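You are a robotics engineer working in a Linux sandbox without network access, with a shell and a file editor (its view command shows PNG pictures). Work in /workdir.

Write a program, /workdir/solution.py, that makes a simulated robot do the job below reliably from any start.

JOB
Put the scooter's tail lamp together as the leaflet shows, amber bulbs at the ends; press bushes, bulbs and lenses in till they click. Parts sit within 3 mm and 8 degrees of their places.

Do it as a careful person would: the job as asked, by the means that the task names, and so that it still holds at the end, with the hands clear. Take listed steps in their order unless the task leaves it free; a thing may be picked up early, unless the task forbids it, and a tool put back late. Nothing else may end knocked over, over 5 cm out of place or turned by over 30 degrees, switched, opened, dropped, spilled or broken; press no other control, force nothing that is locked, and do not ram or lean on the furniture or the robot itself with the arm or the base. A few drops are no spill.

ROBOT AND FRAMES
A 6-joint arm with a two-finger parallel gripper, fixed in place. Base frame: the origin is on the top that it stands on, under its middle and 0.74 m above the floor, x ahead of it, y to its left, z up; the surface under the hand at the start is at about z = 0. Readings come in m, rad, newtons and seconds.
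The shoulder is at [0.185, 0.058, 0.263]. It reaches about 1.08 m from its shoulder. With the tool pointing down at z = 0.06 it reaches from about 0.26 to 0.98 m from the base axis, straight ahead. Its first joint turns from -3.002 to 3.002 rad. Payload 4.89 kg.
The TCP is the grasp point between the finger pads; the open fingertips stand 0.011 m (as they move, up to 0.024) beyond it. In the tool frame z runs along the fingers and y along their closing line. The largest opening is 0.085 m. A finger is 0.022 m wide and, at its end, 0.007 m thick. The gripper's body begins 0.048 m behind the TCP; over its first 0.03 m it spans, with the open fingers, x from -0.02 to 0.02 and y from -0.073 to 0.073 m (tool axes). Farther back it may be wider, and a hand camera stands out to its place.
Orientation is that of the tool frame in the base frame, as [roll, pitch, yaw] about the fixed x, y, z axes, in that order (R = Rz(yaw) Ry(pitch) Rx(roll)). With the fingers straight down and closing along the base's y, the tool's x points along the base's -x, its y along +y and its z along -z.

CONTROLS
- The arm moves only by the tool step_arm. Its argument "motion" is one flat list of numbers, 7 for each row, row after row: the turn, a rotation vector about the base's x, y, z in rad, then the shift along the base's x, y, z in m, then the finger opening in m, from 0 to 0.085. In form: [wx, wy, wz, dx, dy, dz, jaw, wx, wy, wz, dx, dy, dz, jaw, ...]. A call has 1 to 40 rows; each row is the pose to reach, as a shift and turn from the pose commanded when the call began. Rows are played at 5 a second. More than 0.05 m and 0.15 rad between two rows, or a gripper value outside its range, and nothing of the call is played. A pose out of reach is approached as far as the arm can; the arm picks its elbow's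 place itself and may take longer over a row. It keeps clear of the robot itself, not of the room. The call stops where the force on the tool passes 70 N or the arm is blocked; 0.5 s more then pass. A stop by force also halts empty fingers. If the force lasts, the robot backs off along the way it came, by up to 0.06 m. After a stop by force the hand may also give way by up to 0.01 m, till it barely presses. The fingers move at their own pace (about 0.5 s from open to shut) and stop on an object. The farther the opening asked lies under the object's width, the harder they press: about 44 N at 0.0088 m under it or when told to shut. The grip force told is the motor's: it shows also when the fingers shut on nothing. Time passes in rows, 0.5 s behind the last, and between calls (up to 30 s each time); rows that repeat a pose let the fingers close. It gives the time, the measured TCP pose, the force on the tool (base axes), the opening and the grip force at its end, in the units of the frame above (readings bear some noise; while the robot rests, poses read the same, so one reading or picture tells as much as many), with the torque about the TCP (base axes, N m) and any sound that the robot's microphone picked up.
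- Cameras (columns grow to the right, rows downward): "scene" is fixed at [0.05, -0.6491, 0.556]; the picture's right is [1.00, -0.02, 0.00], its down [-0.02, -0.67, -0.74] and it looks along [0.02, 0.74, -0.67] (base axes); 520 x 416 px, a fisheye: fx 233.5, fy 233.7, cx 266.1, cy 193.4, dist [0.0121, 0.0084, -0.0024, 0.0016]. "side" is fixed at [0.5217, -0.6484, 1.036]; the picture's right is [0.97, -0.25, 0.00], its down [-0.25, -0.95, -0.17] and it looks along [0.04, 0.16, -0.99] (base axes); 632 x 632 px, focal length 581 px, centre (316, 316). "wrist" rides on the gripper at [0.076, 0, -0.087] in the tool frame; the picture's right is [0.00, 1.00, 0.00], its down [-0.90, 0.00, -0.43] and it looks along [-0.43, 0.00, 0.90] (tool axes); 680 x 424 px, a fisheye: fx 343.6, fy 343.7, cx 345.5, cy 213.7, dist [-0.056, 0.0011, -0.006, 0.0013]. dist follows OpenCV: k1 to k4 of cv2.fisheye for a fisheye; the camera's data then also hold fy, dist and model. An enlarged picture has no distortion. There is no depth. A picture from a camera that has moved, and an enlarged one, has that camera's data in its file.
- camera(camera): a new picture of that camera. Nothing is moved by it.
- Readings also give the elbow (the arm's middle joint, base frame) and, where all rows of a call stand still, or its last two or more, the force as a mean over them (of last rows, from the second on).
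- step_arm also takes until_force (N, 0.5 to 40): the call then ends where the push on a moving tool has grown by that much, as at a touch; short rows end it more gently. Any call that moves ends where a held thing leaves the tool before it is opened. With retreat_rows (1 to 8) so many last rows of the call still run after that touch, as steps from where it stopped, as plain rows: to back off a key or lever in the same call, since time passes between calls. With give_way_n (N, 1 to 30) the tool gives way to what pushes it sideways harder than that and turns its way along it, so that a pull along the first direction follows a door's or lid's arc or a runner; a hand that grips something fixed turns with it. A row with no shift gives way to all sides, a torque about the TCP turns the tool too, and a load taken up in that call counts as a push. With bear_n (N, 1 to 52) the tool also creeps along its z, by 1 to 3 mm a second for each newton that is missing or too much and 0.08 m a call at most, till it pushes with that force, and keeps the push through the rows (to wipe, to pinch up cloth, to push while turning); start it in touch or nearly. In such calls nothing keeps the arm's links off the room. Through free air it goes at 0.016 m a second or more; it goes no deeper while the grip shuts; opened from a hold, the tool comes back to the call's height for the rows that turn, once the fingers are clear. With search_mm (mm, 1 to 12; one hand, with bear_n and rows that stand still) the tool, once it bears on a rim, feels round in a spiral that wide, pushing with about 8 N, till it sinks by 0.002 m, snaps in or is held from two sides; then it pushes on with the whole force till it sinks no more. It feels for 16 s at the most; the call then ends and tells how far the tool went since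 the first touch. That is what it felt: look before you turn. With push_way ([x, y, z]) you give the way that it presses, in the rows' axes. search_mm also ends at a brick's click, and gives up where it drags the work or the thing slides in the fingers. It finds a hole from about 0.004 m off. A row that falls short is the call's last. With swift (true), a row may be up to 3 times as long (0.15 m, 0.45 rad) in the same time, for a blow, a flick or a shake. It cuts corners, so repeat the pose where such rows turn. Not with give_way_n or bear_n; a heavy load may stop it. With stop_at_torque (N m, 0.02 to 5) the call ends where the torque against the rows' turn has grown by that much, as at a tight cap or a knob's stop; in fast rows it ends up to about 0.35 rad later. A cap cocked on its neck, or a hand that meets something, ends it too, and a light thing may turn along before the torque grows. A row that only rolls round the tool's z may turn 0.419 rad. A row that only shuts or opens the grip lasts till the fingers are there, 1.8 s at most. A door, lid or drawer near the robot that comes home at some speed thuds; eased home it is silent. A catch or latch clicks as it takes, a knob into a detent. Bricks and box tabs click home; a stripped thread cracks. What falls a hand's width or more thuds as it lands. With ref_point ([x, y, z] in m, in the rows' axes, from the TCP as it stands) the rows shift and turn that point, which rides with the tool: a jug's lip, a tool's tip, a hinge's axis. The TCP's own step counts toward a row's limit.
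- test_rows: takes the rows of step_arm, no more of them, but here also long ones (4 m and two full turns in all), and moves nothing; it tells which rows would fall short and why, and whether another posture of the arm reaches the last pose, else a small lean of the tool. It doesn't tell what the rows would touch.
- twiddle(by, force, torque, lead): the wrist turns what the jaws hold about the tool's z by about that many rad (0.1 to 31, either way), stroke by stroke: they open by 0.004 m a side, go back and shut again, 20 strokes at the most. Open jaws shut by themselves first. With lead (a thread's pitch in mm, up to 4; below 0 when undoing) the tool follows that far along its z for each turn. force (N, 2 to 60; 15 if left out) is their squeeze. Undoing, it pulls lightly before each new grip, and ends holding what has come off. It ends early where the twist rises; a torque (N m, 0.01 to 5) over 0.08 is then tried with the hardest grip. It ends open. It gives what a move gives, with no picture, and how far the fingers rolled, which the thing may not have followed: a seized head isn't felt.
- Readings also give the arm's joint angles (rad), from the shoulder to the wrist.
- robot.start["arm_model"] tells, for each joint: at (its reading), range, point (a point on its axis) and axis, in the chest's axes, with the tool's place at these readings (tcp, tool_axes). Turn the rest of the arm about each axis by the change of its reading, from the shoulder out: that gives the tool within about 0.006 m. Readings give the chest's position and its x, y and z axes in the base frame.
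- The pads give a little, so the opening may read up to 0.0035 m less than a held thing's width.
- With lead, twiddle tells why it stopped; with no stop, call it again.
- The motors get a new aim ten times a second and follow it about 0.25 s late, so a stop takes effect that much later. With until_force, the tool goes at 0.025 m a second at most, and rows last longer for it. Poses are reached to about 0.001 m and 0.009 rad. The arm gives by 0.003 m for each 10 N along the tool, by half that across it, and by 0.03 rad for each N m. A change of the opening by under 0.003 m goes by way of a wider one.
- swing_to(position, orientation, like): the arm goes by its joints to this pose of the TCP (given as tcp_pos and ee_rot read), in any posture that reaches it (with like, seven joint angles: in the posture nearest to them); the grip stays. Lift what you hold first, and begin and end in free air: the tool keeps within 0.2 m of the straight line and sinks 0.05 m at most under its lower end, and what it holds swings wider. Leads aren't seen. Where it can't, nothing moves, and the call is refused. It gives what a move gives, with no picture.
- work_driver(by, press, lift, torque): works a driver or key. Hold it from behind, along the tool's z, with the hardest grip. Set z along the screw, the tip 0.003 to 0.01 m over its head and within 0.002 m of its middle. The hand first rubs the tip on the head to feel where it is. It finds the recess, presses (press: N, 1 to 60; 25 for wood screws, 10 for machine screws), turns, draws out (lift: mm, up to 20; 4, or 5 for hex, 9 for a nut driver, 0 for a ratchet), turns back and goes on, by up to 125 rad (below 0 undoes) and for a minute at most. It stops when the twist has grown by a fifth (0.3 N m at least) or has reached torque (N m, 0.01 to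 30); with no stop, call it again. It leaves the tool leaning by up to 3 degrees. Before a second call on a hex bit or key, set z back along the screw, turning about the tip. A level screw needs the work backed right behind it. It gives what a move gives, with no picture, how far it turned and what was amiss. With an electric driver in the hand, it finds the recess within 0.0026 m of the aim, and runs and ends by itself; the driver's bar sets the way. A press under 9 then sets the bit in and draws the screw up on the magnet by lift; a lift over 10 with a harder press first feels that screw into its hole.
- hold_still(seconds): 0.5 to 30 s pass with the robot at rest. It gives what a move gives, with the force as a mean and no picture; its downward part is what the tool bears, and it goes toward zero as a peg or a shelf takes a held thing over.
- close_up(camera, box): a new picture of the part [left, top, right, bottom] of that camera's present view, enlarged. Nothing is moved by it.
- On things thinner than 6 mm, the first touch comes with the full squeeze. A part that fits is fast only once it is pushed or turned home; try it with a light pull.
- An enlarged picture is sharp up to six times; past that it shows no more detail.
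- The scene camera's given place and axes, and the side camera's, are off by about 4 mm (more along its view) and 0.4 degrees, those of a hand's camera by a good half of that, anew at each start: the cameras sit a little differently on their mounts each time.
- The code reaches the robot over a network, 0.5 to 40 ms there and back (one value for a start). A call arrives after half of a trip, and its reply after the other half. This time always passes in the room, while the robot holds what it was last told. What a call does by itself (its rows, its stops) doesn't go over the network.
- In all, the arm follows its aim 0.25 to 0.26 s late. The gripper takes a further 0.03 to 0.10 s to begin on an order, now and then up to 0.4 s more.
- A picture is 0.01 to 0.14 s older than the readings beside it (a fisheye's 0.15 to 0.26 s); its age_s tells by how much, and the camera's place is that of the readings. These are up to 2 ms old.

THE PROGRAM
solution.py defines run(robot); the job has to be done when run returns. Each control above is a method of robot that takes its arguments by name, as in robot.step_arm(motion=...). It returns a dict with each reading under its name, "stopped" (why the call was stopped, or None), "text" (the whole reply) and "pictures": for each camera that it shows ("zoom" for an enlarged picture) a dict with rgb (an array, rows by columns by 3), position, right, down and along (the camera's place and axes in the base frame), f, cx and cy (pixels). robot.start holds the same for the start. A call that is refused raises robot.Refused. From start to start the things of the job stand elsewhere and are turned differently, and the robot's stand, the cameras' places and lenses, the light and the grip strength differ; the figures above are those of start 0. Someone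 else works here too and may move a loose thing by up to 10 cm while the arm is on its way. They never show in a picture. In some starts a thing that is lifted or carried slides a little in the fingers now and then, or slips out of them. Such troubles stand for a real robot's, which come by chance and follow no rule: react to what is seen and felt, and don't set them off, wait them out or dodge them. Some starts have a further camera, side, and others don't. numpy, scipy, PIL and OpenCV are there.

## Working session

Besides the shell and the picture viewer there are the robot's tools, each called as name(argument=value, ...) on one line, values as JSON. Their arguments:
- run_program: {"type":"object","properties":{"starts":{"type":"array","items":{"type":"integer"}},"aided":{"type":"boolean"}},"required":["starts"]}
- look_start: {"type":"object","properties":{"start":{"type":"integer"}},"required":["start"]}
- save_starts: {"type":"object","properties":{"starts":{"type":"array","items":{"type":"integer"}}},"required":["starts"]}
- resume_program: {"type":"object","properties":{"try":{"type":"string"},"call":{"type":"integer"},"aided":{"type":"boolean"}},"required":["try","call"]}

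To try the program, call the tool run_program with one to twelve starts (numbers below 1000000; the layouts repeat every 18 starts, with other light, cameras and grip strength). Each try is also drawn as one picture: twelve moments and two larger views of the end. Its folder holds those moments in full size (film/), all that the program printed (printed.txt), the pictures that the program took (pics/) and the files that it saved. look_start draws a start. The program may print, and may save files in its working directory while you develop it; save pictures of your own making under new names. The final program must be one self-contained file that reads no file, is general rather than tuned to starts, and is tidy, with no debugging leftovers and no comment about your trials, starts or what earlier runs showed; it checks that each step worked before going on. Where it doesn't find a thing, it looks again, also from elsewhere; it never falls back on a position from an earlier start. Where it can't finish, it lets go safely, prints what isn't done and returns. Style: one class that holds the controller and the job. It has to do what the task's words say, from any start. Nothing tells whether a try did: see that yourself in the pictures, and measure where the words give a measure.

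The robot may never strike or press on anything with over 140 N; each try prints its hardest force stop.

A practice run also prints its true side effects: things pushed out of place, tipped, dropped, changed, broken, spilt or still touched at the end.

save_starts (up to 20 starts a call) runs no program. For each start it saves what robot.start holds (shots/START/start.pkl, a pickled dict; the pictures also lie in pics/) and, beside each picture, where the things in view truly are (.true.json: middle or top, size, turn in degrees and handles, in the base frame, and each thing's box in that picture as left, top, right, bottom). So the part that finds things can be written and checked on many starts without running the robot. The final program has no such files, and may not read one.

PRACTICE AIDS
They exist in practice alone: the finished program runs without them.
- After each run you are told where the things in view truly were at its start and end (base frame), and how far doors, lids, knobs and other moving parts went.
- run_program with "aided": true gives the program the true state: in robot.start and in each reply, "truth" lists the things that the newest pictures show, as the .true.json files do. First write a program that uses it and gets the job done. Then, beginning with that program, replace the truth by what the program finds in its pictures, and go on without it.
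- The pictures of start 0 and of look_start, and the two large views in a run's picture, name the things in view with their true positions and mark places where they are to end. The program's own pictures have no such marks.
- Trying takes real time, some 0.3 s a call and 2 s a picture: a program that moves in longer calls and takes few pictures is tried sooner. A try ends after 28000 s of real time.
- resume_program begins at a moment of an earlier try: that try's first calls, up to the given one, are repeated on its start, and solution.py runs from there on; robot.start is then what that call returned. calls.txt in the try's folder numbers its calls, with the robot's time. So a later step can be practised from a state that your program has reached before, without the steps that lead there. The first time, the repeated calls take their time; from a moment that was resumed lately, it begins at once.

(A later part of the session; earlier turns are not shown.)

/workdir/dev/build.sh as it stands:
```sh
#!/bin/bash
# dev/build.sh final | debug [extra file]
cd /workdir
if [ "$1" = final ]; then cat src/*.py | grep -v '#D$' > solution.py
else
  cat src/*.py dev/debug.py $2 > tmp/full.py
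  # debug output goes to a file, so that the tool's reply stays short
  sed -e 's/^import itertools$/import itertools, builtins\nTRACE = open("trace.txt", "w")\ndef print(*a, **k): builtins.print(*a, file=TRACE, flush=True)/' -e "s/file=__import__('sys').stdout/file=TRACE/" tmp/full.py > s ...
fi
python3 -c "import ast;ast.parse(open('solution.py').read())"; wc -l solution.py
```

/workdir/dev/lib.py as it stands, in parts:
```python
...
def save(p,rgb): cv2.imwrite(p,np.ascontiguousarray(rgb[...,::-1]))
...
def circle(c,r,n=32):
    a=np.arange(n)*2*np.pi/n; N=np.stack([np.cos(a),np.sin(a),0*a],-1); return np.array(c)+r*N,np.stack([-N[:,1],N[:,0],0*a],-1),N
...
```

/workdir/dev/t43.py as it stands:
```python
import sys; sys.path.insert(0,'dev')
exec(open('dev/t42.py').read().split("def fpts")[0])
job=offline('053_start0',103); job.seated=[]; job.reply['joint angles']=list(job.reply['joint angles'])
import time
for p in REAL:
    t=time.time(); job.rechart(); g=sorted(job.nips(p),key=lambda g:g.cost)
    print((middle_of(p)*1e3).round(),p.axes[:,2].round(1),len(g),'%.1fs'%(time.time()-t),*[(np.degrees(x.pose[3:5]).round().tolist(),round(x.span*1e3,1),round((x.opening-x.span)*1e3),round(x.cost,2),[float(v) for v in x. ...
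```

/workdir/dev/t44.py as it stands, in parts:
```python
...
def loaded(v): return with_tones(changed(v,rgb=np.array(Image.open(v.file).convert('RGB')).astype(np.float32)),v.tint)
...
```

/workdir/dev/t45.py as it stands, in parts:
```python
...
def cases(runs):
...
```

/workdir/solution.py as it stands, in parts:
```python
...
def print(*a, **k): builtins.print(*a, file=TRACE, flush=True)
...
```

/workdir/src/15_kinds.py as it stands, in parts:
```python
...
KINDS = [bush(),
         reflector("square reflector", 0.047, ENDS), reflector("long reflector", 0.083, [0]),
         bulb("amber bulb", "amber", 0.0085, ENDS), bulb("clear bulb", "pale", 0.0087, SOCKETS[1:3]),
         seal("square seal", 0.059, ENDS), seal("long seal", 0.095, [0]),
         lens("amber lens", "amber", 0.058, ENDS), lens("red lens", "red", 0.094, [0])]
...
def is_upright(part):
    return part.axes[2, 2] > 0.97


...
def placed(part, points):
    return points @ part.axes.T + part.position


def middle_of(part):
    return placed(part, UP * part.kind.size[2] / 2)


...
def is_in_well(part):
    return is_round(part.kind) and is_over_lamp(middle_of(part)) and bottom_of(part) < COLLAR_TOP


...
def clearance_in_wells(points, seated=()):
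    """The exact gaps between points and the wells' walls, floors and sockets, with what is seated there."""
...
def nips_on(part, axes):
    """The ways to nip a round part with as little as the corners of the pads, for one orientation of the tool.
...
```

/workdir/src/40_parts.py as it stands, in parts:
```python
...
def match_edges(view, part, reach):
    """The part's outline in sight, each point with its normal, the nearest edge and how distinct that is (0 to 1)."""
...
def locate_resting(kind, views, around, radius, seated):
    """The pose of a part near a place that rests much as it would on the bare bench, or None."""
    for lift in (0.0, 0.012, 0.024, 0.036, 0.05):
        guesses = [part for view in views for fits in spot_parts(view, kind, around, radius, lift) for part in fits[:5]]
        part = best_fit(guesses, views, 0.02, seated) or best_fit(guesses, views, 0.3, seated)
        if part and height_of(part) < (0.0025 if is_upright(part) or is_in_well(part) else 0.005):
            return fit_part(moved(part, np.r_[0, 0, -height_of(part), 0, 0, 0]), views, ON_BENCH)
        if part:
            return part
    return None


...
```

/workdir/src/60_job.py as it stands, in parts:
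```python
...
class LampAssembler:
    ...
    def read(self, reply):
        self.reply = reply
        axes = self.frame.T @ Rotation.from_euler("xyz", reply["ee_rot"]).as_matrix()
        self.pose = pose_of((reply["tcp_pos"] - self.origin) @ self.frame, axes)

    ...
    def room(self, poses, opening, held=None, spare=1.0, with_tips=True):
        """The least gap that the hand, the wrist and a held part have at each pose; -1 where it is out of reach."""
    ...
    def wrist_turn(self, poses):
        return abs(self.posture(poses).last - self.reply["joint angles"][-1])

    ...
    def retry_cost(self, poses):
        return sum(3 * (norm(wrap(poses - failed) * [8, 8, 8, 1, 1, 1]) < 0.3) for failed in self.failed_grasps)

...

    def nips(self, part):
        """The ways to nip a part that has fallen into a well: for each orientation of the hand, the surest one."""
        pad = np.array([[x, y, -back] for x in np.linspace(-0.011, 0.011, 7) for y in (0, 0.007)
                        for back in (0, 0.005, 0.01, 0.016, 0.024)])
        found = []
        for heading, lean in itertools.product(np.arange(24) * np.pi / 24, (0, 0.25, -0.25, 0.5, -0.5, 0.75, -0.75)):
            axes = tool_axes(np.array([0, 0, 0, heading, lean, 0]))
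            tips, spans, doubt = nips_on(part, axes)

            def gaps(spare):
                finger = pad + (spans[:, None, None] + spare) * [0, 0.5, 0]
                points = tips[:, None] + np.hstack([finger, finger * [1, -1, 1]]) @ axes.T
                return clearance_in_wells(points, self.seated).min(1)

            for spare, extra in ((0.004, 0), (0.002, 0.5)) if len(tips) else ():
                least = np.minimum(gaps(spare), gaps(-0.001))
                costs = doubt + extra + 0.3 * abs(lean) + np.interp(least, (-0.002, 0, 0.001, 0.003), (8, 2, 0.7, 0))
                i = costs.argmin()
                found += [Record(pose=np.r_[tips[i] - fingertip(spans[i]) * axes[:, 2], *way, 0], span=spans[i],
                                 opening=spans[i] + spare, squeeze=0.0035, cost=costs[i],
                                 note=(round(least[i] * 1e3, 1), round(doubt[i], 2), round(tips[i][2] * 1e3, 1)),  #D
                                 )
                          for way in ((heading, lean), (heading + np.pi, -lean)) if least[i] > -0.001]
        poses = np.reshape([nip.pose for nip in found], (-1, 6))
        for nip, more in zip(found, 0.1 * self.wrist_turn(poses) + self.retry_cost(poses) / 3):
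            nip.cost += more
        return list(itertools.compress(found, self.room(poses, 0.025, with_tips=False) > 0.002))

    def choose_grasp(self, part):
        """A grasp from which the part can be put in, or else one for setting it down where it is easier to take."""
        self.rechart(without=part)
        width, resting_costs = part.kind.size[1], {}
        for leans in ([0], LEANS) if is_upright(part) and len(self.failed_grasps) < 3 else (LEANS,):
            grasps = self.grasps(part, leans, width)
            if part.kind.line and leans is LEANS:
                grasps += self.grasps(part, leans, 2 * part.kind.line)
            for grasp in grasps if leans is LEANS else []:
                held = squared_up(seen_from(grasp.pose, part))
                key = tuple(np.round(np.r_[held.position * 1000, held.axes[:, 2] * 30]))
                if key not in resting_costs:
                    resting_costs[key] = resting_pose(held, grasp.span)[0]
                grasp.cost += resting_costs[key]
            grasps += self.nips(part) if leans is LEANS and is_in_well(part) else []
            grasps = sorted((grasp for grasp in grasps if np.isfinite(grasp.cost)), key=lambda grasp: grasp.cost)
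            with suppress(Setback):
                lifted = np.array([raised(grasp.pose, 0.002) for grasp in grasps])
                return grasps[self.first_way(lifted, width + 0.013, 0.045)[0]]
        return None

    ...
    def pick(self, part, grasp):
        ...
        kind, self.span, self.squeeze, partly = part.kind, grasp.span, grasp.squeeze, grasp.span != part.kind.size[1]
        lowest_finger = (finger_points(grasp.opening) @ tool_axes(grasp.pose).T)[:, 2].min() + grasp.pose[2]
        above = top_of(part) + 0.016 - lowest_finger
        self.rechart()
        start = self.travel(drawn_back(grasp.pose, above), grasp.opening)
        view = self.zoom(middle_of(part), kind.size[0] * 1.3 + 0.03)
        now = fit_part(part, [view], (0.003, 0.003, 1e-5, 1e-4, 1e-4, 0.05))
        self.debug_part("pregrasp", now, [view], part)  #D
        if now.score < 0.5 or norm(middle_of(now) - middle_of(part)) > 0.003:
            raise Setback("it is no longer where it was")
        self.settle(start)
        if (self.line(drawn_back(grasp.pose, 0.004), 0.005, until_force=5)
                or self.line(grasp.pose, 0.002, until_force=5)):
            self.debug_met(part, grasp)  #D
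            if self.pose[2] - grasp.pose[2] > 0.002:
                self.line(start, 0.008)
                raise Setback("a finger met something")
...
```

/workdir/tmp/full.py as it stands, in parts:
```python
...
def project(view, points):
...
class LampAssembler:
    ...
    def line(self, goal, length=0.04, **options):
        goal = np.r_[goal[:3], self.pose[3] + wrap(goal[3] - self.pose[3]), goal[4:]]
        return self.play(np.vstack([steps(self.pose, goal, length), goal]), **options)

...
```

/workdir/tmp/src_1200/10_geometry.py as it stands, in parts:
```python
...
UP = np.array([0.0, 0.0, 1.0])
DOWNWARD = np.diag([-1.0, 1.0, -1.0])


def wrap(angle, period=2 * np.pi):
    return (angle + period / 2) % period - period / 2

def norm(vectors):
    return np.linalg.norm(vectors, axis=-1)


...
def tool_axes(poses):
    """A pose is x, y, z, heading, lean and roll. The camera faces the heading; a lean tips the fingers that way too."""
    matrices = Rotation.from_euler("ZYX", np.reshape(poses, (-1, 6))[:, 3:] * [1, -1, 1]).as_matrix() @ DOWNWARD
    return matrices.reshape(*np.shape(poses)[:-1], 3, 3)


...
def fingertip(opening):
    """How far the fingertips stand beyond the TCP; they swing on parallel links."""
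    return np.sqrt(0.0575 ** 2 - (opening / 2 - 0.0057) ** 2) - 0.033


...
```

```bash
cd /workdir && cat dev/debug.py; python3 dev/wells.py 054 600
```

```text
import pickle, time, traceback, gzip
NAMES = dict(zip(["blue mounting bush","square reflector","long reflector","amber flasher bulb","clear stop bulb","square grey seal","long grey seal","amber lens","red lens"], KINDS))
np.set_printoptions(suppress=True, linewidth=200)
class Debugged(LampAssembler):
    log = []; count = 0
    def debug_picture(self, reply, name, view):
        view.n = len(self.log); view.truth = [dict(t, p=(np.array(t['centre']) - self.origin) @ self.frame) for t in reply.get("truth") or []]
        self.log.append(dict(tag=name, picture={k: v for k, v in reply["pictures"][name].items() if k != "rgb"}, truth=reply.get("truth"), tcp=self.reply["tcp_pos"], rot=self.reply["ee_rot"], jaw=self.reply["opening"],
                             held=self.held and (self.held.kind.name, self.held.position, self.held.axes)))
    def vs_truth(self, part, view):
        ts = [t for t in view.truth if NAMES.get(t['name']) is part.kind]
        if not ts: return ''
        t = min(ts, key=lambda t: np.linalg.norm(t['p'] - middle_of(part)))
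        return 'err %s tilt %s' % (((middle_of(part) - t['p']) * 1e3).round(1), t['tilt'])
    def debug_part(self, what, part, views, before=None):
        if part is None: print('  ', what, 'NONE', [v.n for v in views], [((t['p'] * 1e3).round().tolist(), t['tilt']) for t in views[0].truth if NAMES.get(t['name']) is self.kind_now]); return
        print('  ', what, [v.n for v in views], (middle_of(part) * 1e3).round(1), 'z', part.axes[:, 2].round(2), np.round(part.scores, 2),
              'moved %s' % ((middle_of(part) - middle_of(before)) * 1e3).round(1) if before else '', self.vs_truth(part, views[-1]))
    def debug_held(self, view, expected, *fits):
        T = tool_axes(self.pose)
        print('   inhand', view.n, *['| %.2f %s %s' % (f.score, ((middle_of(f) - middle_of(expected)) @ T * 1e3).round(1), np.degrees(turn_between(expected.axes, f.axes) @ T).round(1)) for f in fits], self.vs_truth(expected, view))
    def debug_met(self, part, grasp):
        T = tool_axes(self.pose); tip = self.pose[:3] + T[:, 2] * fingertip(self.jaw)
        print('   met: off', ((self.pose - grasp.pose)[:3] * 1e3).round(1), 'turn', (self.pose - grasp.pose)[3:].round(3), 'tip', (tip * 1e3).round(1), 'F', (self.reply['wrist_force'] @ self.frame @ T).round(1), 'M', (self.reply['wrist_torque'] @ self.frame @ T).round(3), 'open', self.reply['opening'], round(self.jaw, 4))
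        if is_in_well(part): self.zoom(middle_of(part), 0.09)
    def debug_move(self, options):
        self.count += 1; stopped = self.reply['stopped']
        if self.reply.get('heard', 'snap') != 'snap' or (stopped and not options): print('     [%.0f s]' % self.reply['clock'], self.reply.get('heard', ''), (stopped or '')[:60], self.reply['opening'])
    def fit_one(self, kind, seat):
        self.checkpoint(); self.kind_now = kind
        super().fit_one(kind, seat)
    def checkpoint(self):
        state = {k: v for k, v in vars(self).items() if k not in ('robot', 'reply', 'layers', 'bench', 'count', 'kind_now')}
        pickle.dump((state, KINDS), gzip.open('state_%d.pkl.gz' % self.robot.calls, 'wb', compresslevel=1))
        print('   (call %d)' % self.robot.calls)

class Counting:
    def __init__(self, robot, calls=0): self.inner, self.calls, self.start, self.Refused = robot, calls, robot.start, robot.Refused
    def __getattr__(self, name):
        def call(**k):
            self.calls += 1
            return getattr(self.inner, name)(**k)
        return call

def restored(robot, run, call):
    state, kinds = pickle.load(gzip.open('/workdir/runs/%s/state_%d.pkl.gz' % (run, call)))
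    job = Debugged.__new__(Debugged); vars(job).update(state); job.robot = Counting(robot, call)
    for part in job.loose + job.seated: part.kind = KINDS[[k.name for k in kinds].index(part.kind.name)]
    job.failed_grasps = []; job.dropped_at = vars(job).get("dropped_at"); job.read(robot.start); job.bench = job.layers = None; job.rechart()
    return job

def make(robot): return Debugged(Counting(robot))
def go(job): job.work()

def run(robot):
    job = make(robot)
    try:
        go(job)
    except Exception:
        traceback.print_exc(limit=-3, file=__import__('sys').stdout)
    pickle.dump(dict(log=job.log, middle=job.origin, yaw=np.arctan2(job.frame[1, 0], job.frame[0, 0]), error=job.mount_error, tint=job.tint,
                     heights=job.bench and job.bench.heights.astype(np.float16)), open('log.pkl', 'wb'))
054_start0  0 (5,7,29 t0/0 e-0.1,-0.,-0.) NIP2.0,0.05,36.9 o18.2 down (201,-138,9 t0/0 e-0.8,0.7,-0.1) OUT
054_start0  1 (-91,14,29 t78/90 e-0.5,-0.1,-0.2) NIP0.6,0.14,25.9 <a finger met s> (-91,14,29 t80/90 e-0.5,-0.,-0.1) NIP1.0,0.62,21.9 <a finger met s> none (-91,14,29 t90/90 e-0.2,0.1,-0.) NIP1.2,0.75,33.2 <a finger met s> none (-91,14,29 t90/90 e-0.2,0.1,-0.) NIP1.1,0.75,33.2 <a finger met s> (-91,14,29 t90/90 e-0.4,0.1,-0.) NIP1.3,1.27,38.9 o12.0 <it slipped out> (-92,14,29 t78/90 e-0.4,0.3,-0.2) NIP0.9,0.43,23.8 <a finger met s> (-92,14,29 t90/90 e-0.1,0.4,-0.) NIP1.5,1.3,40.1 o10.7 down (-104,-247,9 t90/90 e-0.2,-0.1,-0.1) OUT
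054_start0  2 none none none none (33,-9,29 t62/61 e-0.4,0.1,0.5) NIP1.2,1.43,23.6 <a finger met s> none (33,-9,29 t55/61 e-0.1,-0.1,1.1) NIP1.9,1.48,37.6 o6.2 <it slipped out> (34,-8,29 t62/59 e-0.7,-0.3,0.5) NIP0.8,0.98,38.1 <it is no longe> none (34,-7,29 t61/59 e-0.6,0.1,0.5) NIP1.2,1.45,35.2 <it is no longe> none (34,-7,29 t61/59 e-0.7,0.1,0.5) NIP1.3,1.99,39.1 o6.5 <it slipped out> none (34,-8,29 t52/58 e-0.8,-0.2,1.4) NIP0.6,1.19,30.2 o14.3 <it slipped out> (34,-8,29 t54/61 e-0.,0.4,1.2) NIP0.6,1.56,38.4 o7.7 <it slipped out> (34,-8,29 t62/56 e-0.8,-0.5,0.5) NIP0.6,1.78,34.6 o6.2 <it slipped out> non
054_start0  3 (92,12,30 t99/90 e0.2,-0.1,1.1) NIP2.3,1.96,39.7 o7.9 <it slipped out> (30,-10,29 t90/90 e-1.5,0.4,-0.) NIP1.2,1.12,22.0 <a finger met s> (30,-11,29 t90/90 e-1.3,0.1,-0.) NIP1.5,1.69,39.1 <it is no longe> (30,-11,29 t90/90 e-1.1,0.2,-0.1) NIP0.6,0.74,22.0 <a finger met s> (30,-11,29 t90/90 e-0.9,-0.2,-0.) NIP1.2,2.03,36.4 o10.5 <it slipped out> (91,12,29 t83/90 e-0.4,0.2,-0.1) NIP1.0,0.24,38.4 o9.7 down (204,-141,9 t90/90 e-0.5,0.2,-0.) OUT
054_start1  0 (-91,13,30 t20/28 e-0.,1.,0.2) NIP1.1,1.1,38.2 o14.0 <it slipped out> (-92,11,29 t55/61 e0.4,0.4,1.2) NIP0.9,1.34,34.1 o14.7 <it slipped out> none none none (74,-148,9 t0/0 e0.4,0.6,0.1) OUT
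054_start1  1 (29,-14,29 t0/0 e0.2,-0.2,0.1) NIP1.2,1.13,35.6 <a finger met s> (29,-14,29 t0/0 e0.8,-0.2,0.1) NIP1.1,1.1,37.6 <a finger met s> (30,-14,29 t0/0 e1.,-0.2,0.1) NIP1.3,1.13,35.9 o16.4 down (102,120,9 t0/0 e0.3,0.5,0.1) OUT
054_start1  2 none (-92,11,29 t62/61 e0.,0.6,0.6) NIP1.4,1.66,35.4 o15.8 <it slipped out> (-93,12,29 t55/61 e0.3,0.4,1.2) NIP1.1,1.31,37.1 <a finger met s> (-93,12,29 t61/61 e0.5,0.2,0.7) NIP1.3,1.76,35.7 <it is no longe> (-73,-14,30 t40/44 e0.6,0.1,1.1) NIP1.4,0.74,27.0 <a finger met s> (-73,-14,30 t39/44 e0.6,0.2,1.1) NIP1.4,0.7,27.1 <a finger met s> (-93,12,28 t66/61 e0.3,0.4,0.4) NIP1.3,1.77,36.4 o10.6 <it slipped out> (-92,12,29 t57/61 e0.8,0.4,1.) NIP1.7,1.67,38.4 <it is no longe> (-73,-14,30 t40/44 e0.5,0.,1.1) NIP1.0,0.89,29.3 <a finger met s> (-73,-14,30 t40/44 e0.5,0.3,1.1) NIP1.1,0.82,29.3 <it is
054_start2  0 none none none (291,136,9 t0/0 e-1.,0.2,0.2) OUT
054_start2  1 none (69,-12,30 t97/90 e-0.2,0.4,1.2) NIP0.5,1.16,37.2 o6.7 <it slipped out> (69,-10,30 t99/90 e-0.4,0.2,1.4) NIP0.8,1.28,37.5 <it is no longe> none none none (69,-11,30 t97/90 e-0.4,-0.1,1.2) NIP0.1,1.55,35.9 <it is no longe> none none (69,-10,30 t96/90 e-0.4,0.1,1.1) NIP0.0,1.55,35.8 o5.9 <it slipped out> (69,-11,30 t99/90 e0.1,0.5,1.3) NIP0.7,1.88,36.5 o5.7 <it slipped out> (69,-11,30 t99/90 e0.3,0.3,1.4) NIP0.7,1.91,36.5 <it is no longe> none none none none (69,-12,30 t97/90 e0.5,-0.2,1.1) NIP0.5,0.84,37.1 o7.5 down none none none (69,-11,30 t97/90 e0.5,0.,1.2) NIP0.4,0.95,37.2 o7.3 <it sl
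054_start4  0 (-5,-14,29 t180/180 e-0.2,-0.3,-1.) NIP3.0,0.09,37.0 o10.4 down (66,-179,9 t90/90 e-0.1,-0.4,-0.7) OUT
054_start4  1 (40,8,50 t91/90 e-0.7,0.9,-0.2) g o17.1 down (-170,2,9 t91/90 e-0.1,0.6,-0.6) OUT
054_start4  2 (4,6,29 t90/90 e0.,0.3,-0.7) NIP1.0,0.23,25.0 <a finger met s> (5,6,29 t90/90 e0.3,0.3,-0.7) NIP1.0,0.16,24.9 <a finger met s> (4,5,29 t90/90 e0.1,0.1,-0.7) NIP1.2,0.27,24.4 <a finger met s> (4,5,29 t90/90 e0.2,0.2,-0.7) NIP1.2,0.33,33.4 <a finger met s> (4,6,29 t90/90 e0.2,0.4,-0.7) NIP0.9,0.34,35.4 o17.6 down (81,-179,9 t0/0 e0.,0.3,-0.7) OUT
054_start4  3 (-4,-5,32 t0/0 e-1.2,-0.4,2.6) NIP3.3,0.06,37.3 o14.8 <it slipped out> (-4,-4,32 t0/0 e-0.7,-0.4,2.) NIP2.9,0.09,37.1 o16.8 <it slipped out> (-5,-2,32 t0/0 e-0.5,0.2,1.9) NIP3.7,0.01,35.6 o17.7 <it slipped out> (-4,-13,29 t180/180 e0.1,0.5,-1.) NIP3.0,0.01,37.0 o10.2 down (66,-180,9 t90/90 e-0.5,0.5,-0.7) OUT
054_start5  0 none (12,-15,29 t180/180 e-1.2,-0.7,-0.5) NIP2.8,0.11,37.0 <it is no longe> (137,5,9 t91/90 e-0.1,-0.4,-0.2) OUT
054_start5  1 none none (-4,-11,29 t82/90 e-0.6,-1.4,-0.3) NIP1.3,0.16,37.7 o10.4 down (-237,-151,9 t90/90 e-0.5,-0.3,-0.2) OUT
054_start5  2 -----151.     9. ] z [ 0.5   0.87 -0.  ] [0.8  0.89]  err [-0.3 -0.2 -0.2] tilt 90
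   pregrasp [68] [-237.  -151.2    9. ] z [ 0.5   0.87 -0.  ] [0.86] moved [-0.5 -0.2 -0. ] err [-0.8 -0.4 -0.2] tilt 90

054_start5  3 ----[-0.5 -0.4 -0.2] tilt 90
   pregrasp [86] [-237.3 -151.4    9. ] z [ 0.5   0.87 -0.  ] [0.87] moved [-0.7 -0.2 -0. ] err [-1.1 -0.6 -0.2] tilt 90
CPU 83 s, 219 moves, 87 pictures ['344172', '266896']
```

```bash
cd /workdir && python3 - <<'E'
import re
p='src/60_job.py'; s=open(p).read()
old=s[s.index("    def nips(self, part):"):s.index("    def choose_grasp")]
new='''    def nips(self, part):
        """The ways to nip a part that has fallen into a well: for each orientation of the hand, the surest one."""
        def gaps(spare):
            finger = FINGER_END + (spans[:, None, None] + spare) * [0, 0.5, 0]
            points = tips[:, None] + np.hstack([finger, finger * [1, -1, 1]]) @ axes.T
            return clearance_in_wells(points, self.seated).min(1)

        found = []
        for heading, lean in itertools.product(np.arange(24) * np.pi / 24, (0, 0.25, -0.25, 0.5, -0.5, 0.75, -0.75)):
            axes = tool_axes(np.array([0, 0, 0, heading, lean, 0]))
            tips, spans, doubt = nips_on(part, axes)
            for spare, extra in ((0.004, 0), (0.002, 0.5)) if len(tips) else ():
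                least = np.minimum(gaps(spare), gaps(-0.001))
                costs = doubt + extra + 0.3 * abs(lean) + np.interp(least, (-0.002, 0, 0.001, 0.003), (8, 2, 0.7, 0))
                i = costs.argmin()
                for way in ((heading, lean), (heading + np.pi, -lean)) if least[i] > -0.001 else ():
                    pose = np.r_[tips[i] - fingertip(spans[i]) * axes[:, 2], *way, 0]
                    found.append(Record(pose=pose, span=spans[i], opening=spans[i] + spare, squeeze=0.0035,
                                        cost=costs[i] + 0.1 * self.wrist_turn(pose) + self.retry_cost(pose) / 3))
                    found[-1].note = (round(least[i] * 1e3, 1), round(doubt[i], 2), round(tips[i][2] * 1e3, 1))  #D
        poses = np.reshape([nip.pose for nip in found], (-1, 6))
        return list(itertools.compress(found, self.room(poses, 0.025, with_tips=False) > 0.002))

'''
s=s.replace(old,new)
s=s.replace('''        if now.score < 0.5 or norm(middle_of(now) - middle_of(part)) > 0.003:''','''        if not is_in_well(part) and (now.score < 0.5 or norm(middle_of(now) - middle_of(part)) > 0.003):''')
open(p,'w').write(s)
p='src/10_geometry.py'; s=open(p).read()
s=s.replace('''DOWNWARD = np.diag([-1.0, 1.0, -1.0])
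''','''DOWNWARD = np.diag([-1.0, 1.0, -1.0])
# Points on the end of a finger, from the middle of its inner tip: the pad, and the narrower holder behind that.
FINGER_END = np.array([[x * half, y, -back] for x in np.linspace(-1, 1, 7) for back in (0, 0.0055, 0.01, 0.016, 0.024)
                       for half, y in ((0.011, 0), (0.011, 0.007), (0.007, 0.0118 + 0.1 * back if back else 0.007))])
''')
open(p,'w').write(s)
p='src/40_parts.py'; s=open(p).read()
s=s.replace("(0.0025 if is_upright(part) or is_in_well(part) else 0.005)","(0.0025 if is_upright(part) and not is_in_well(part) else 0.005)")
open(p,'w').write(s)
E
cat dev/t42.py | head -30; OMP_NUM_THREADS=1 timeout 500 python3 dev/t43.py
```

```text
import sys; sys.path.insert(0,'dev')
exec(open('dev/off.py').read())
def room_in_wells(points):
    x, y, z = abs(points[..., 0]), abs(points[..., 1]), points[..., 2]
    to_wall = np.minimum(np.maximum(0.042 - x, 0.024 - abs(x - 0.081)), 0.024 - y) + 0.001 * (z > SOCKET_TOP)
    to_socket = np.minimum(np.hypot(x - 0.02, y), np.hypot(x - 0.081, y)) - SOCKET_WIDTH / 2
    return np.minimum.reduce([np.maximum(to_wall, z - COLLAR_TOP), np.maximum(to_socket, z - SOCKET_TOP), z - 0.02])
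K=KINDS[0]
CLOUD=np.concatenate([ring(r,z,32) for r,zs in ((.009,np.linspace(.0086,.0172,7)),(.0049,np.linspace(0,.0086,7)),(.007,(.0086,.0177)),(.0083,(.0177,)),(.004,(.0177,)),(.002,(0,.0177))) for z in zs])
def mk(m,z):
    z=unit(np.array(z,float)); y=unit(np.cross(z,[.3,.5,.1])); A=np.stack([np.cross(y,z),y,z],-1)
    return Record(kind=K,position=np.array(m)/1e3-z*.009,axes=A)
REAL=[mk(*a) for a in [([2.1,10.8,28.8],[0,0,-1]),([-94.7,7.5,28.2],[0,.87,.48]),([-86,4.3,43],[0,0,1]),([32,-14.7,28.8],[0,0,-1]),([-66.4,11.9,28.8],[0,0,-1]),([87.8,12,29],[-.47,.88,0]),([1.4,1.2,29],[-.98,.19,0]),([32.6,2.3,34.3],[0,0,1]),([68,-12,29],[.75,-.66,0]),([-4.6,-4.7,29],[.64,.77,0]),([-32.8,-14.6,29],[0,0,1]),([9.2,13.9,28.6],[-.88,.04,.475]),([67.2,8,29],[.926,-.375,0]),([29.7,-14.4,28.8],[0,0,-1]),([30,14.6,28.8],[0,0,-1]),([-33.4,12.7,29],[.59,-.81,0])]]
def fpts(half):  # half: (n,) -> n x m x 3 with z=0 at the tips
    base=np.array([[x,y*t,-b] for b,t in ((0,.007),(.005,.007),(.01,.007),(.015,.0075),(.02,.009)) for x in np.linspace(-.011,.011,7) for y in (0,1)])
    P=base[None]+half[:,None,None]*[0,1,0]
    return np.concatenate([P,P*[1,-1,1]],1)
def plan(part,leans=(0,),rolls=(0,),spare=.0007,firm=.45):
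    m=middle_of(part); C=placed(part,CLOUD)-m
    off,dep=[a.ravel() for a in np.meshgrid(np.arange(-.017,.0171,.001),np.arange(-.008,.0061,.001))]
    best=(-1,)
    for h,l,r in itertools.product(np.arange(24)*np.pi/24,leans,rolls):
        A=tool_axes(np.array([0,0,0,h,l,r])); u,v,w=(C@A).T
        def ext(s):
            c=(abs(u-off[:,None])<.011-s)&(w<dep[:,None]-s)
            return np.where(c,v,-1).max(1),np.where(c,-v,-1).max(1),c
        a,b,c=ext(0); a2,b2,c2=ext(.002)
        # opposed: some pair of near-extreme points lies opposite
        slope=np.maximum(a-a2,b-b2)/.002
        ok=(slope<firm*1.0+.2)&(a+b>.006)
[ 2. 11. 29.] [ 0.  0. -1.] 603 5.2s ([112.0, -29.0], np.float64(9.7), 4, np.float64(0.26), [3.0, 0.04, 38.1])
[-95.   8.  28.] [0.  0.9 0.5] 124 4.3s ([142.0, -14.0], np.float64(14.0), 4, np.float64(2.79), [0.9, 1.76, 35.5])
[-86.   4.  43.] [0. 0. 1.] 612 5.7s ([75.0, 0.0], np.float64(18.0), 4, np.float64(0.02), [7.0, 0.01, 47.0])
[ 32. -15.  29.] [ 0.  0. -1.] 114 4.8s ([128.0, 14.0], np.float64(9.1), 4, np.float64(2.79), [0.4, 1.16, 37.1])
[-66.  12.  29.] [ 0.  0. -1.] 248 5.0s ([38.0, -14.0], np.float64(9.1), 4, np.float64(1.78), [0.9, 0.88, 35.2])
[88. 12. 29.] [-0.5  0.9  0. ] 130 4.4s ([68.0, 0.0], np.float64(13.8), 4, np.float64(2.63), [1.0, 1.93, 35.0])
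[ 1.  1. 29.] [-1.   0.2  0. ] 599 4.6s ([38.0, -43.0], np.float64(17.5), 4, np.float64(1.56), [2.2, 0.98, 36.4])
[33.  2. 34.] [0. 0. 1.] 614 6.1s ([7.0, 0.0], np.float64(17.9), 4, np.float64(0.12), [3.1, 0.02, 38.3])
[ 68. -12.  29.] [ 0.8 -0.7  0. ] 170 4.4s ([52.0, 14.0], np.float64(9.4), 4, np.float64(1.67), [1.3, 0.99, 37.1])
[-5. -5. 29.] [0.6 0.8 0. ] 498 4.3s ([142.0, 29.0], np.float64(9.4), 4, np.float64(0.74), [2.8, 0.36, 37.2])
[-33. -15.  29.] [0. 0. 1.] 42 5.1s ([45.0, 14.0], np.float64(15.6), 2, np.float64(2.76), [0.8, 1.25, 35.1])
[ 9. 14. 29.] [-0.9  0.   0.5] 190 3.6s ([90.0, -43.0], np.float64(9.5), 4, np.float64(1.43), [2.2, 0.93, 38.3])
[67.  8. 29.] [ 0.9 -0.4  0. ] 377 3.8s ([142.0, 0.0], np.float64(18.6), 4, np.float64(1.78), [1.0, 0.95, 30.0])
[ 30. -14.  29.] [ 0.  0. -1.] 320 4.9s ([128.0, 14.0], np.float64(9.1), 4, np.float64(1.71), [1.1, 0.88, 35.2])
[30. 15. 29.] [ 0.  0. -1.] 290 4.6s ([52.0, -14.0], np.float64(9.1), 4, np.float64(1.82), [0.9, 0.88, 35.2])
[-33.  13.  29.] [ 0.6 -0.8  0. ] 144 4.1s ([38.0, 43.0], np.float64(9.2), 4, np.float64(2.4), [0.7, 0.98, 42.2])
```

```bash
cd /workdir && sed -i 's/^SEED, KIND, ROUNDS = .*/SEED, KIND, ROUNDS = 2, 3, 3/' dev/well.py && dev/build.sh debug dev/well.py
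```

```text
1936 solution.py
```

run_program(starts=[0,1,2], aided=true)

```text
start 0: the program ran to its end; ended at 423 s after 351 calls; force stops 0; side effects: none; picture: runs/056_start0/film.png
truly, at the start (base frame, m): square reflector middle [0.46, -0.466, 0.012], turned -14.0 degrees; square grey seal middle [0.505, -0.056, 0.011], turned -14.0 degrees; long reflector middle [0.393, -0.214, 0.012], turned -109.0 degrees; long grey seal middle [0.68, -0.22, 0.011], turned -36.0 degrees; square reflector middle [0.351, -0.344, 0.012], turned 4.0 degrees; square grey seal middle [0.554, -0.138, 0.011], turned -43.0 degrees; amber lens middle [0.683, -0.668, 0.014], turned -165.0 degrees; amber flasher bulb middle [0.496, -0.203, 0.017], turned -151.0 degrees; red lens middle [0.739, -0.507, 0.014], turned -34.0 degrees; clear stop bulb middle [0.625, -0.426, 0.017], turned -146.0 degrees; clear stop bulb middle [0.443, -0.293, 0.017], turned -49.0 degrees; amber lens middle [0.562, -0.583, 0.014], turned -76.0 degrees; amber flasher bulb middle [0.542, -0.429, 0.023], turned -49.0 degrees; blue mounting bush middle [0.806, -0.317, 0.009], turned 121.0 degrees; blue mounting bush middle [0.822, -0.498, 0.009], turned -174.0 degrees; bulb holder block middle [0.526, -0.41, 0.009], turned -49.0 degrees
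truly, at the end (base frame, m): square reflector middle [0.556, -0.276, 0.032], turned 135.0 degrees; square grey seal middle [0.505, -0.056, 0.011], turned -14.0 degrees; long reflector middle [0.614, -0.333, 0.032], turned -45.0 degrees; long grey seal middle [0.68, -0.22, 0.011], turned -36.0 degrees; square reflector middle [0.671, -0.391, 0.032], turned 45.0 degrees; square grey seal middle [0.554, -0.138, 0.011], turned -43.0 degrees; amber lens middle [0.683, -0.668, 0.014], turned -165.0 degrees; amber flasher bulb middle [0.51, -0.484, 0.008], turned -12.0 degrees; red lens middle [0.739, -0.507, 0.014], turned -34.0 degrees; clear stop bulb middle [0.625, -0.426, 0.017], turned -146.0 degrees; clear stop bulb middle [0.443, -0.293, 0.017], turned -49.0 degrees; amber lens middle [0.562, -0.583, 0.014], turned -76.0 degrees; amber flasher bulb middle [0.624, -0.333, 0.029], turned -113.0 degrees; blue mounting bush middle [0.806, -0.317, 0.009], turned 121.0 degrees; blue mounting bush middle [0.822, -0.498, 0.009], turned -174.0 degrees; bulb holder block middle [0.526, -0.41, 0.009], turned -49.0 degrees

start 1: the program ran to its end; ended at 2092 s after 1641 calls; force stops 0; side effects: none; picture: runs/056_start1/film.png
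truly, at the start (base frame, m): square reflector middle [0.287, -0.229, 0.012], turned -104.0 degrees; square grey seal middle [0.526, -0.081, 0.011], turned -73.0 degrees; long reflector middle [0.456, -0.192, 0.012], turned 137.0 degrees; long grey seal middle [0.708, -0.246, 0.011], turned -50.0 degrees; square reflector middle [0.431, -0.273, 0.012], turned 120.0 degrees; square grey seal middle [0.608, -0.171, 0.011], turned -45.0 degrees; amber lens middle [0.635, -0.632, 0.014], turned -48.0 degrees; amber flasher bulb middle [0.537, -0.458, 0.017], turned 155.0 degrees; red lens middle [0.806, -0.517, 0.014], turned -49.0 degrees; clear stop bulb middle [0.691, -0.534, 0.017], turned 61.0 degrees; clear stop bulb middle [0.449, -0.389, 0.017], turned 162.0 degrees; amber lens middle [0.757, -0.599, 0.014], turned -16.0 degrees; amber flasher bulb middle [0.658, -0.573, 0.017], turned -76.0 degrees; blue mounting bush middle [0.864, -0.486, 0.009], turned -35.0 degrees; blue mounting bush middle [0.596, -0.526, 0.009], turned 79.0 degrees; bulb holder block middle [0.579, -0.44, 0.009], turned -45.0 degrees
truly, at the end (base frame, m): square reflector middle [0.592, -0.312, 0.032], turned -45.0 degrees; square grey seal middle [0.526, -0.081, 0.011], turned -73.0 degrees; long reflector middle [0.649, -0.369, 0.032], turned 135.0 degrees; long grey seal middle [0.708, -0.246, 0.011], turned -50.0 degrees; square reflector middle [0.707, -0.426, 0.032], turned 135.0 degrees; square grey seal middle [0.608, -0.171, 0.011], turned -45.0 degrees; amber lens middle [0.635, -0.632, 0.014], turned -48.0 degrees; amber flasher bulb middle [0.591, -0.332, 0.042], turned -44.0 degrees; red lens middle [0.806, -0.517, 0.014], turned -49.0 degrees; clear stop bulb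 middle [0.691, -0.534, 0.017], turned 61.0 degrees; clear stop bulb middle [0.449, -0.389, 0.017], turned 162.0 degrees; amber lens middle [0.757, -0.599, 0.014], turned -16.0 degrees; amber flasher bulb middle [0.481, -0.312, 0.017], turned -22.0 degrees; blue mounting bush middle [0.864, -0.486, 0.009], turned -35.0 degrees; blue mounting bush middle [0.596, -0.526, 0.009], turned 79.0 degrees; bulb holder block middle [0.579, -0.44, 0.009], turned -45.0 degrees

start 2: the program ran to its end; ended at 425 s after 360 calls; force stops 0; side effects: none; picture: runs/056_start2/film.png
truly, at the start (base frame, m): square reflector middle [0.47, -0.273, 0.012], turned 45.0 degrees; square grey seal middle [0.544, -0.074, 0.011], turned -63.0 degrees; long reflector middle [0.389, -0.46, 0.012], turned -133.0 degrees; long grey seal middle [0.751, -0.229, 0.011], turned -46.0 degrees; square reflector middle [0.369, -0.25, 0.012], turned 135.0 degrees; square grey seal middle [0.626, -0.149, 0.011], turned -16.0 degrees; amber lens middle [0.511, -0.476, 0.014], turned 59.0 degrees; amber flasher bulb middle [0.661, -0.418, 0.023], turned -48.0 degrees; red lens middle [0.897, -0.502, 0.014], turned -45.0 degrees; clear stop bulb middle [0.735, -0.555, 0.017], turned 151.0 degrees; clear stop bulb middle [0.558, -0.371, 0.017], turned 75.0 degrees; amber lens middle [0.737, -0.638, 0.014], turned 128.0 degrees; amber flasher bulb middle [0.694, -0.455, 0.023], turned -48.0 degrees; blue mounting bush middle [0.806, -0.519, 0.009], turned -119.0 degrees; blue mounting bush middle [0.987, -0.443, 0.009], turned -66.0 degrees; black pickup middle [0.472, 0.02, 0.014], turned -37.0 degrees
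truly, at the end (base frame, m): square reflector middle [0.627, -0.276, 0.032], turned -44.0 degrees; square grey seal middle [0.544, -0.074, 0.011], turned -63.0 degrees; long reflector middle [0.685, -0.333, 0.032], turned -45.0 degrees; long grey seal middle [0.751, -0.229, 0.011], turned -46.0 degrees; square reflector middle [0.742, -0.391, 0.032], turned 135.0 degrees; square grey seal middle [0.626, -0.149, 0.011], turned -16.0 degrees; amber lens middle [0.511, -0.476, 0.014], turned 59.0 degrees; amber flasher bulb middle [0.609, -0.474, 0.008], turned 148.0 degrees; red lens middle [0.897, -0.502, 0.014], turned -45.0 degrees; clear stop bulb middle [0.735, -0.555, 0.017], turned 151.0 degrees; clear stop bulb middle [0.558, -0.371, 0.017], turned 75.0 degrees; amber lens middle [0.737, -0.638, 0.014], turned 128.0 degrees; amber flasher bulb middle [0.692, -0.325, 0.029], turned -136.0 degrees; blue mounting bush middle [0.806, -0.519, 0.009], turned -119.0 degrees; blue mounting bush middle [0.987, -0.443, 0.009], turned -66.0 degrees; bulb holder block middle [0.677, -0.436, 0.009], turned -48.0 degrees
```

```bash
cd /workdir; python3 dev/wells.py 056 1500; for i in 0 2; do tail -12 runs/056_start$i/trace.txt | cut -c1-220; done
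```

```text
056_start0  0 none none none (-176,8,16 t0/0 e-0.5,0.,-0.8) OUT
056_start0  1 (66,15,45 t23/42 e-2.4,1.9,-1.) NIP4.3,0.01,48.3 o17.8 down (49,-195,7 t80/79 e0.1,-0.1,0.1) OUT
056_start0  2 (85,-4,38 t80/78 e0.4,-1.3,-2.1) NIP3.0,0.5,45.5 o17.2 down (34,-181,7 t80/91 e0.2,-0.7,-0.9) OUT
056_start1  0 (1,-1,27 t80/84 e1.7,1.2,-1.8) NIP0.3,1.51,37.8 o15.6 down (-20,-178,16 t0/0 e0.2,-0.2,-0.7) OUT
056_start1  1 none none none (151,-138,16 t0/0 e0.4,0.5,-0.7) OUT
056_start1  2 (-82,-14,37 t8/27 e2.3,-0.7,-1.3) NIP3.4,0.21,41.9 <a finger met s> none none none none none none none none none none none none none none none none none none none (-84,-14,36 t0/35 e3.9,-1.1,-0.7) NIP2.5,0.47,46.5 <a finger met s> none none none (-83,-14,37 t8/37 e4.7,-1.5,-0.3) NIP3.3,0.21,42.9 o15.0 <it slipped out> none none none none none none none none none none (-89,-12,42 t80/62 e-1.6,-0.5,2.) NIP2.7,0.73,47.3 <a finger met s> none none none (-89,-10,42 t80/59 e-1.8,1.5,2.3) NIP2.4,0.79,46.7 <a finger met s> none none none none none none none none none none none none (-88,-11,43 t89/56 e-0.,-0.,3.4) NIP2.6,1.23,46.6 <a finger met s> none none none none none none none none none none none none none none (-88,-12,42 t89/54 e-0.5,-0.3,3.3) NIP2.8,1.13,50.4 <a finger met s> none none none none none none none none none none none (-74,-9,43 t89/148 e-7.2,5.7,6.2) NIP3.4,1.3,47.4 o12.1 <it slipped out> none none none none (-89,-10,44 t80/59 e-1.7,1.4,3.3) NIP2.5,0.82,46.5 <a finger met s> none none none none none none none none none none none none none none none none none none (-87,-12,41 t80/56 e0.3,-0.6,2.2) NIP2.4,0.75,49.9 o16.5 <it slipped out> none none none (-79,-3,42 t89/47 e8.1,9.1,2.3) NIP2.1,0.41,46.1 <a finger met s> none none (-84,-11,37 t8/41 e3.,0.9,-1.2) NIP3.0,0.5,47.0 o13.5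 <it slipped out> none none (-85,-12,37 t8/36 e2.4,0.7,-0.2) NIP3.0,0.48,47.0 o13.1 <it slipped out> (-85,-12,37 t8/36 e2.8,1.,-0.2) NIP3.0,0.47,47.0 o13.4 <it slipped out> (-84,-12,37 t8/3
056_start2  0 (-3,0,27 t80/79 e-0.2,1.1,-1.3) NIP0.4,1.54,39.4 o16.0 down (42,-158,16 t0/0 e0.1,-0.8,-0.2) OUT
056_start2  1 (20,-15,37 t18/53 e1.1,-6.7,-6.7) NIP2.6,0.24,41.1 o17.2 down (46,-152,7 t80/91 e-0.3,0.3,-0.3) OUT
056_start2  2 none none none (46,-152,7 t80/91 e0.1,0.3,-0.3) OUT
  DROPPED at 63 0 call 314
   (call 314)
   examined [69, 70] [84.6 -4.5 38.3] z [-0.46  0.87  0.18] [0.82 0.84]  err [ 0.4 -1.3 -2.1] tilt 78
  grasp  [ 0.086 -0.005  0.063  5.367 -0.75   0.   ] 0.021 0.75 (np.float64(3.0), np.float64(0.5), np.float64(45.5))
   pregrasp [71] [83.5 -3.5 38.3] z [-0.47  0.87  0.18] [0.85] moved [-1.1  1.   0. ] err [-0.6 -0.3 -2.1] tilt 78
  grip [-0.9  0.6 -0.6] 0.0172 10.7 held [-16.2  -0.9  18.3]
   inhand 72 | 0.66 [ 1.6 -0.1  0. ] [ 0.  0. -0.] | 0.76 [-0.5 -0.4  3.7] [ 0.  -0.1 -0. ] err [ 0.1 -0.9 -2.2] tilt 77
  set down at [ 0.034 -0.186  0.031  5.429 -0.739  0.041]
  touched [ 0.2  1.6 -1. ] [-0.4, -0.7, -0.6]
   examined [73, 74] [  33.8 -180.9    7.4] z [-0.51  0.84  0.18] [0.87 0.82]  err [ 0.2 -0.7 -0.9] tilt 91
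  OUT
CPU 87 s, 197 moves, 75 pictures ['337272', '259228']
== round 2
   examined [71, 72] [ 92.2 -79.3  23.4] z [ 0. -0.  1.] [0.88 0.94]  err [-0.6 -0.1  0.7] tilt 0
   pregrasp [73] [ 92.3 -79.1  23.4] z [ 0. -0.  1.] [0.83] moved [0.1 0.2 0. ] err [-0.5  0.1  0.7] tilt 0
  grip [ 0.2 -0.2  0.1] 0.017 19.1 held [ 0. -0. 26.]
  DROPPED at 13 7 call 330
   (call 330)
   examined NONE [74, 75] [([46.0, -153.0, 8.0], 91), ([-1.0, 11.0, 29.0], 83)]
   examined NONE [74, 76] [([46.0, -153.0, 8.0], 91), ([-1.0, 11.0, 29.0], 83)]
   examined NONE [74, 77] [([46.0, -153.0, 8.0], 91), ([-1.0, 11.0, 29.0], 83)]
   examined [81, 82] [  46.3 -152.5    7.4] z [ 0.16 -0.97  0.18] [0.86 0.89]  err [ 0.1  0.3 -0.3] tilt 91
  OUT
CPU 89 s, 198 moves, 83 pictures ['350860', '271236']
```

```bash
cd /workdir && for d in runs/0[2-5]*; do f=$d/trace.txt; [ -f $f ] || f=$d/printed.txt; case $d in runs/05[3-6]*) continue;; esac; n=$(grep -c "slipped" $f 2>/dev/null); [ "$n" != 0 ] && echo "$d $(grep slipped $f | cut -d: -f1 | sort | uniq -c | tr -s ' \n' ' ')"; done; ls runs | wc -l
```

```text
runs/024_start0  3 blue bush 2 square reflector 
runs/024_start15  1 amber bulb 2 blue bush 1 long reflector 3 square reflector 
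runs/024_start3  2 blue bush 1 long reflector 2 square reflector 
runs/024_start7  2 blue bush 2 square reflector 
runs/025_start0  2 clear bulb 
runs/025_start3  1 blue bush 
runs/028_start37  2 long reflector 
runs/032_start57  1 square reflector 
runs/032_start60  1 square reflector 
runs/032_start64  1 square reflector 
runs/036_start67  1 long reflector 
runs/038_start78  1 square seal 
runs/038_start84  1 blue bush 
runs/039_start0  2 amber lens 1 long reflector 1 long seal 1 red lens 2 square reflector 2 square seal 
runs/039_start1  2 amber lens 1 long reflector 1 long seal 1 red lens 2 square reflector 2 square seal 
runs/039_start2  2 amber lens 1 long reflector 1 long seal 1 red lens 2 square reflector 3 square seal 
runs/039_start3  2 amber lens 2 long reflector 1 long seal 1 red lens 2 square reflector 2 square seal 
runs/039_start4  2 amber lens 1 long reflector 1 long seal 1 red lens 2 square reflector 2 square seal 
runs/039_start5  2 amber lens 1 long reflector 1 long seal 2 red lens 1 square reflector 3 square seal 
runs/039_start6  2 amber lens 1 long reflector 1 long seal 1 red lens 2 square reflector 2 square seal 
runs/039_start7  2 amber lens 1 long reflector 1 long seal 1 red lens 1 square reflector 2 square seal 
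runs/040_start0  1 long reflector 1 long seal 2 square reflector 2 square seal 
runs/040_start1  1 long reflector 1 long seal 2 square reflector 5 square seal 
runs/040_start10  1 long reflector 1 long seal 2 square reflector 2 square seal 
runs/040_start12  1 long reflector 1 long seal 1 square reflector 3 square seal 
runs/040_start3  1 long reflector 1 long seal 2 square reflector 2 square seal 
runs/040_start5  1 long reflector 1 long seal 2 square reflector 2 square seal 
runs/040_start6  1 long reflector 1 long seal 2 square reflector 2 square seal 
runs/040_start7  1 long reflector 1 long seal 2 square reflector 2 square seal 
runs/041_start89  1 long reflector 
runs/041_start91  1 long reflector 
runs/041_start93  1 long reflector 
runs/041_start95  1 square reflector 
runs/042_start14  1 square reflector 
runs/042_start5  1 long reflector 1 square reflector 
runs/042_start8  1 square reflector 
runs/050_start100  1 square seal 
runs/050_start101  1 blue bush 1 square seal 
runs/050_start103  1 long seal 1 square seal 
runs/050_start104  1 long seal 
runs/050_start97  1 long seal 
runs/051_start105  1 long reflector 
runs/051_start112  1 amber lens 
runs/052_start116  1 amber lens 
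runs/052_start118  1 blue bush 
195
```

```bash
cd /workdir && cat > dev/t47.py <<'E'
import sys; sys.path.insert(0,'dev')
exec(open("dev/t45.py").read().split("\nif __name__")[0])
KIND=KINDS[3]
SEATED=[Record(kind=k,position=np.array(s),axes=np.eye(3)) for k in KINDS[1:3] for s in k.seats]
def crop(v,t,p=None,S=250,R=.028):
    c=project(v,t['p']); r=v.f[0]/norm(v.position-t['p'])*R; k=S/2/r
    M=np.array([[k,0,S/2-k*c[0]],[0,k,S/2-k*c[1]]]); im=cv2.warpAffine((255*(v.rgb/255)**.9).astype(np.uint8),M,(S,S),flags=cv2.INTER_CUBIC)
    if p:
        m=match_edges(v,p,.001)
        for q,w in zip(project(v,placed(p,m.points)),m.weights): cv2.circle(im,tuple(np.int32((q-.5)*k+M[:,2])),1,(0,int(255*w),255-int(255*w)),-1)
        a,b=np.int32((project(v,placed(p,np.array([[0,0,0],[0,0,.024]])))-.5)*k+M[:,2]); cv2.line(im,tuple(a),tuple(b),(0,0,255),1)
    return im
def sheet(ims,n=6):
    ims=ims+[np.zeros_like(ims[0])]*(-len(ims)%n)
    Image.fromarray(np.vstack([np.hstack(ims[i:i+n]) for i in range(0,len(ims),n)])).save('tmp/v.png')
C=list(cases(['056_start0','056_start1','056_start2']))
if __name__=='__main__':
    print(len(C)); ims=[]
    for run,a,b,t in C: print(run,a.file[-12:-9],b.file[-12:-9],(t['p']*1e3).round(),t['tilt'],round(a.f[0]))
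    last=None
    for run,a,b,t in C:
        if last is None or norm(last['p']-t['p'])>.003: ims+=[crop(loaded(a),t),crop(loaded(b),t)]
        last=t
    sheet(ims[:30])
E
OMP_NUM_THREADS=1 timeout 500 python3 dev/t47.py
```

```text
20
056_start0 239 242 [ 7.  7. 29.] 84 708
056_start0 295 298 [68. 13. 46.] 42 709
056_start0 357 360 [84. -3. 40.] 78 710
056_start1 088 091 [-1. -2. 29.] 84 702
056_start1 113 116 [-67. -15.  38.] 151 700
056_start1 153 157 [-84. -13.  38.] 27 706
056_start1 166 169 [-67. -15.  38.] 149 1290
056_start1 166 169 [-87. -13.  37.] 35 1290
056_start1 318 321 [-87. -13.  37.] 35 686
056_start1 418 421 [-87. -11.  40.] 62 705
056_start1 535 538 [-87. -11.  40.] 59 1305
056_start1 245 252 [-87. -11.  39.] 56 712
056_start1 349 353 [-87. -11.  39.] 54 1291
056_start1 851 854 [-87. -12.  39.] 47 703
056_start1 941 944 [-87. -12.  38.] 41 1304
056_start1 990 993 [-68. -16.  42.] 128 701
056_start1 990 993 [-94. -12.  38.] 0 701
056_start2 253 256 [-3. -1. 29.] 79 710
056_start2 314 317 [19. -9. 44.] 53 702
056_start2 373 376 [-1. 11. 29.] 83 706
```

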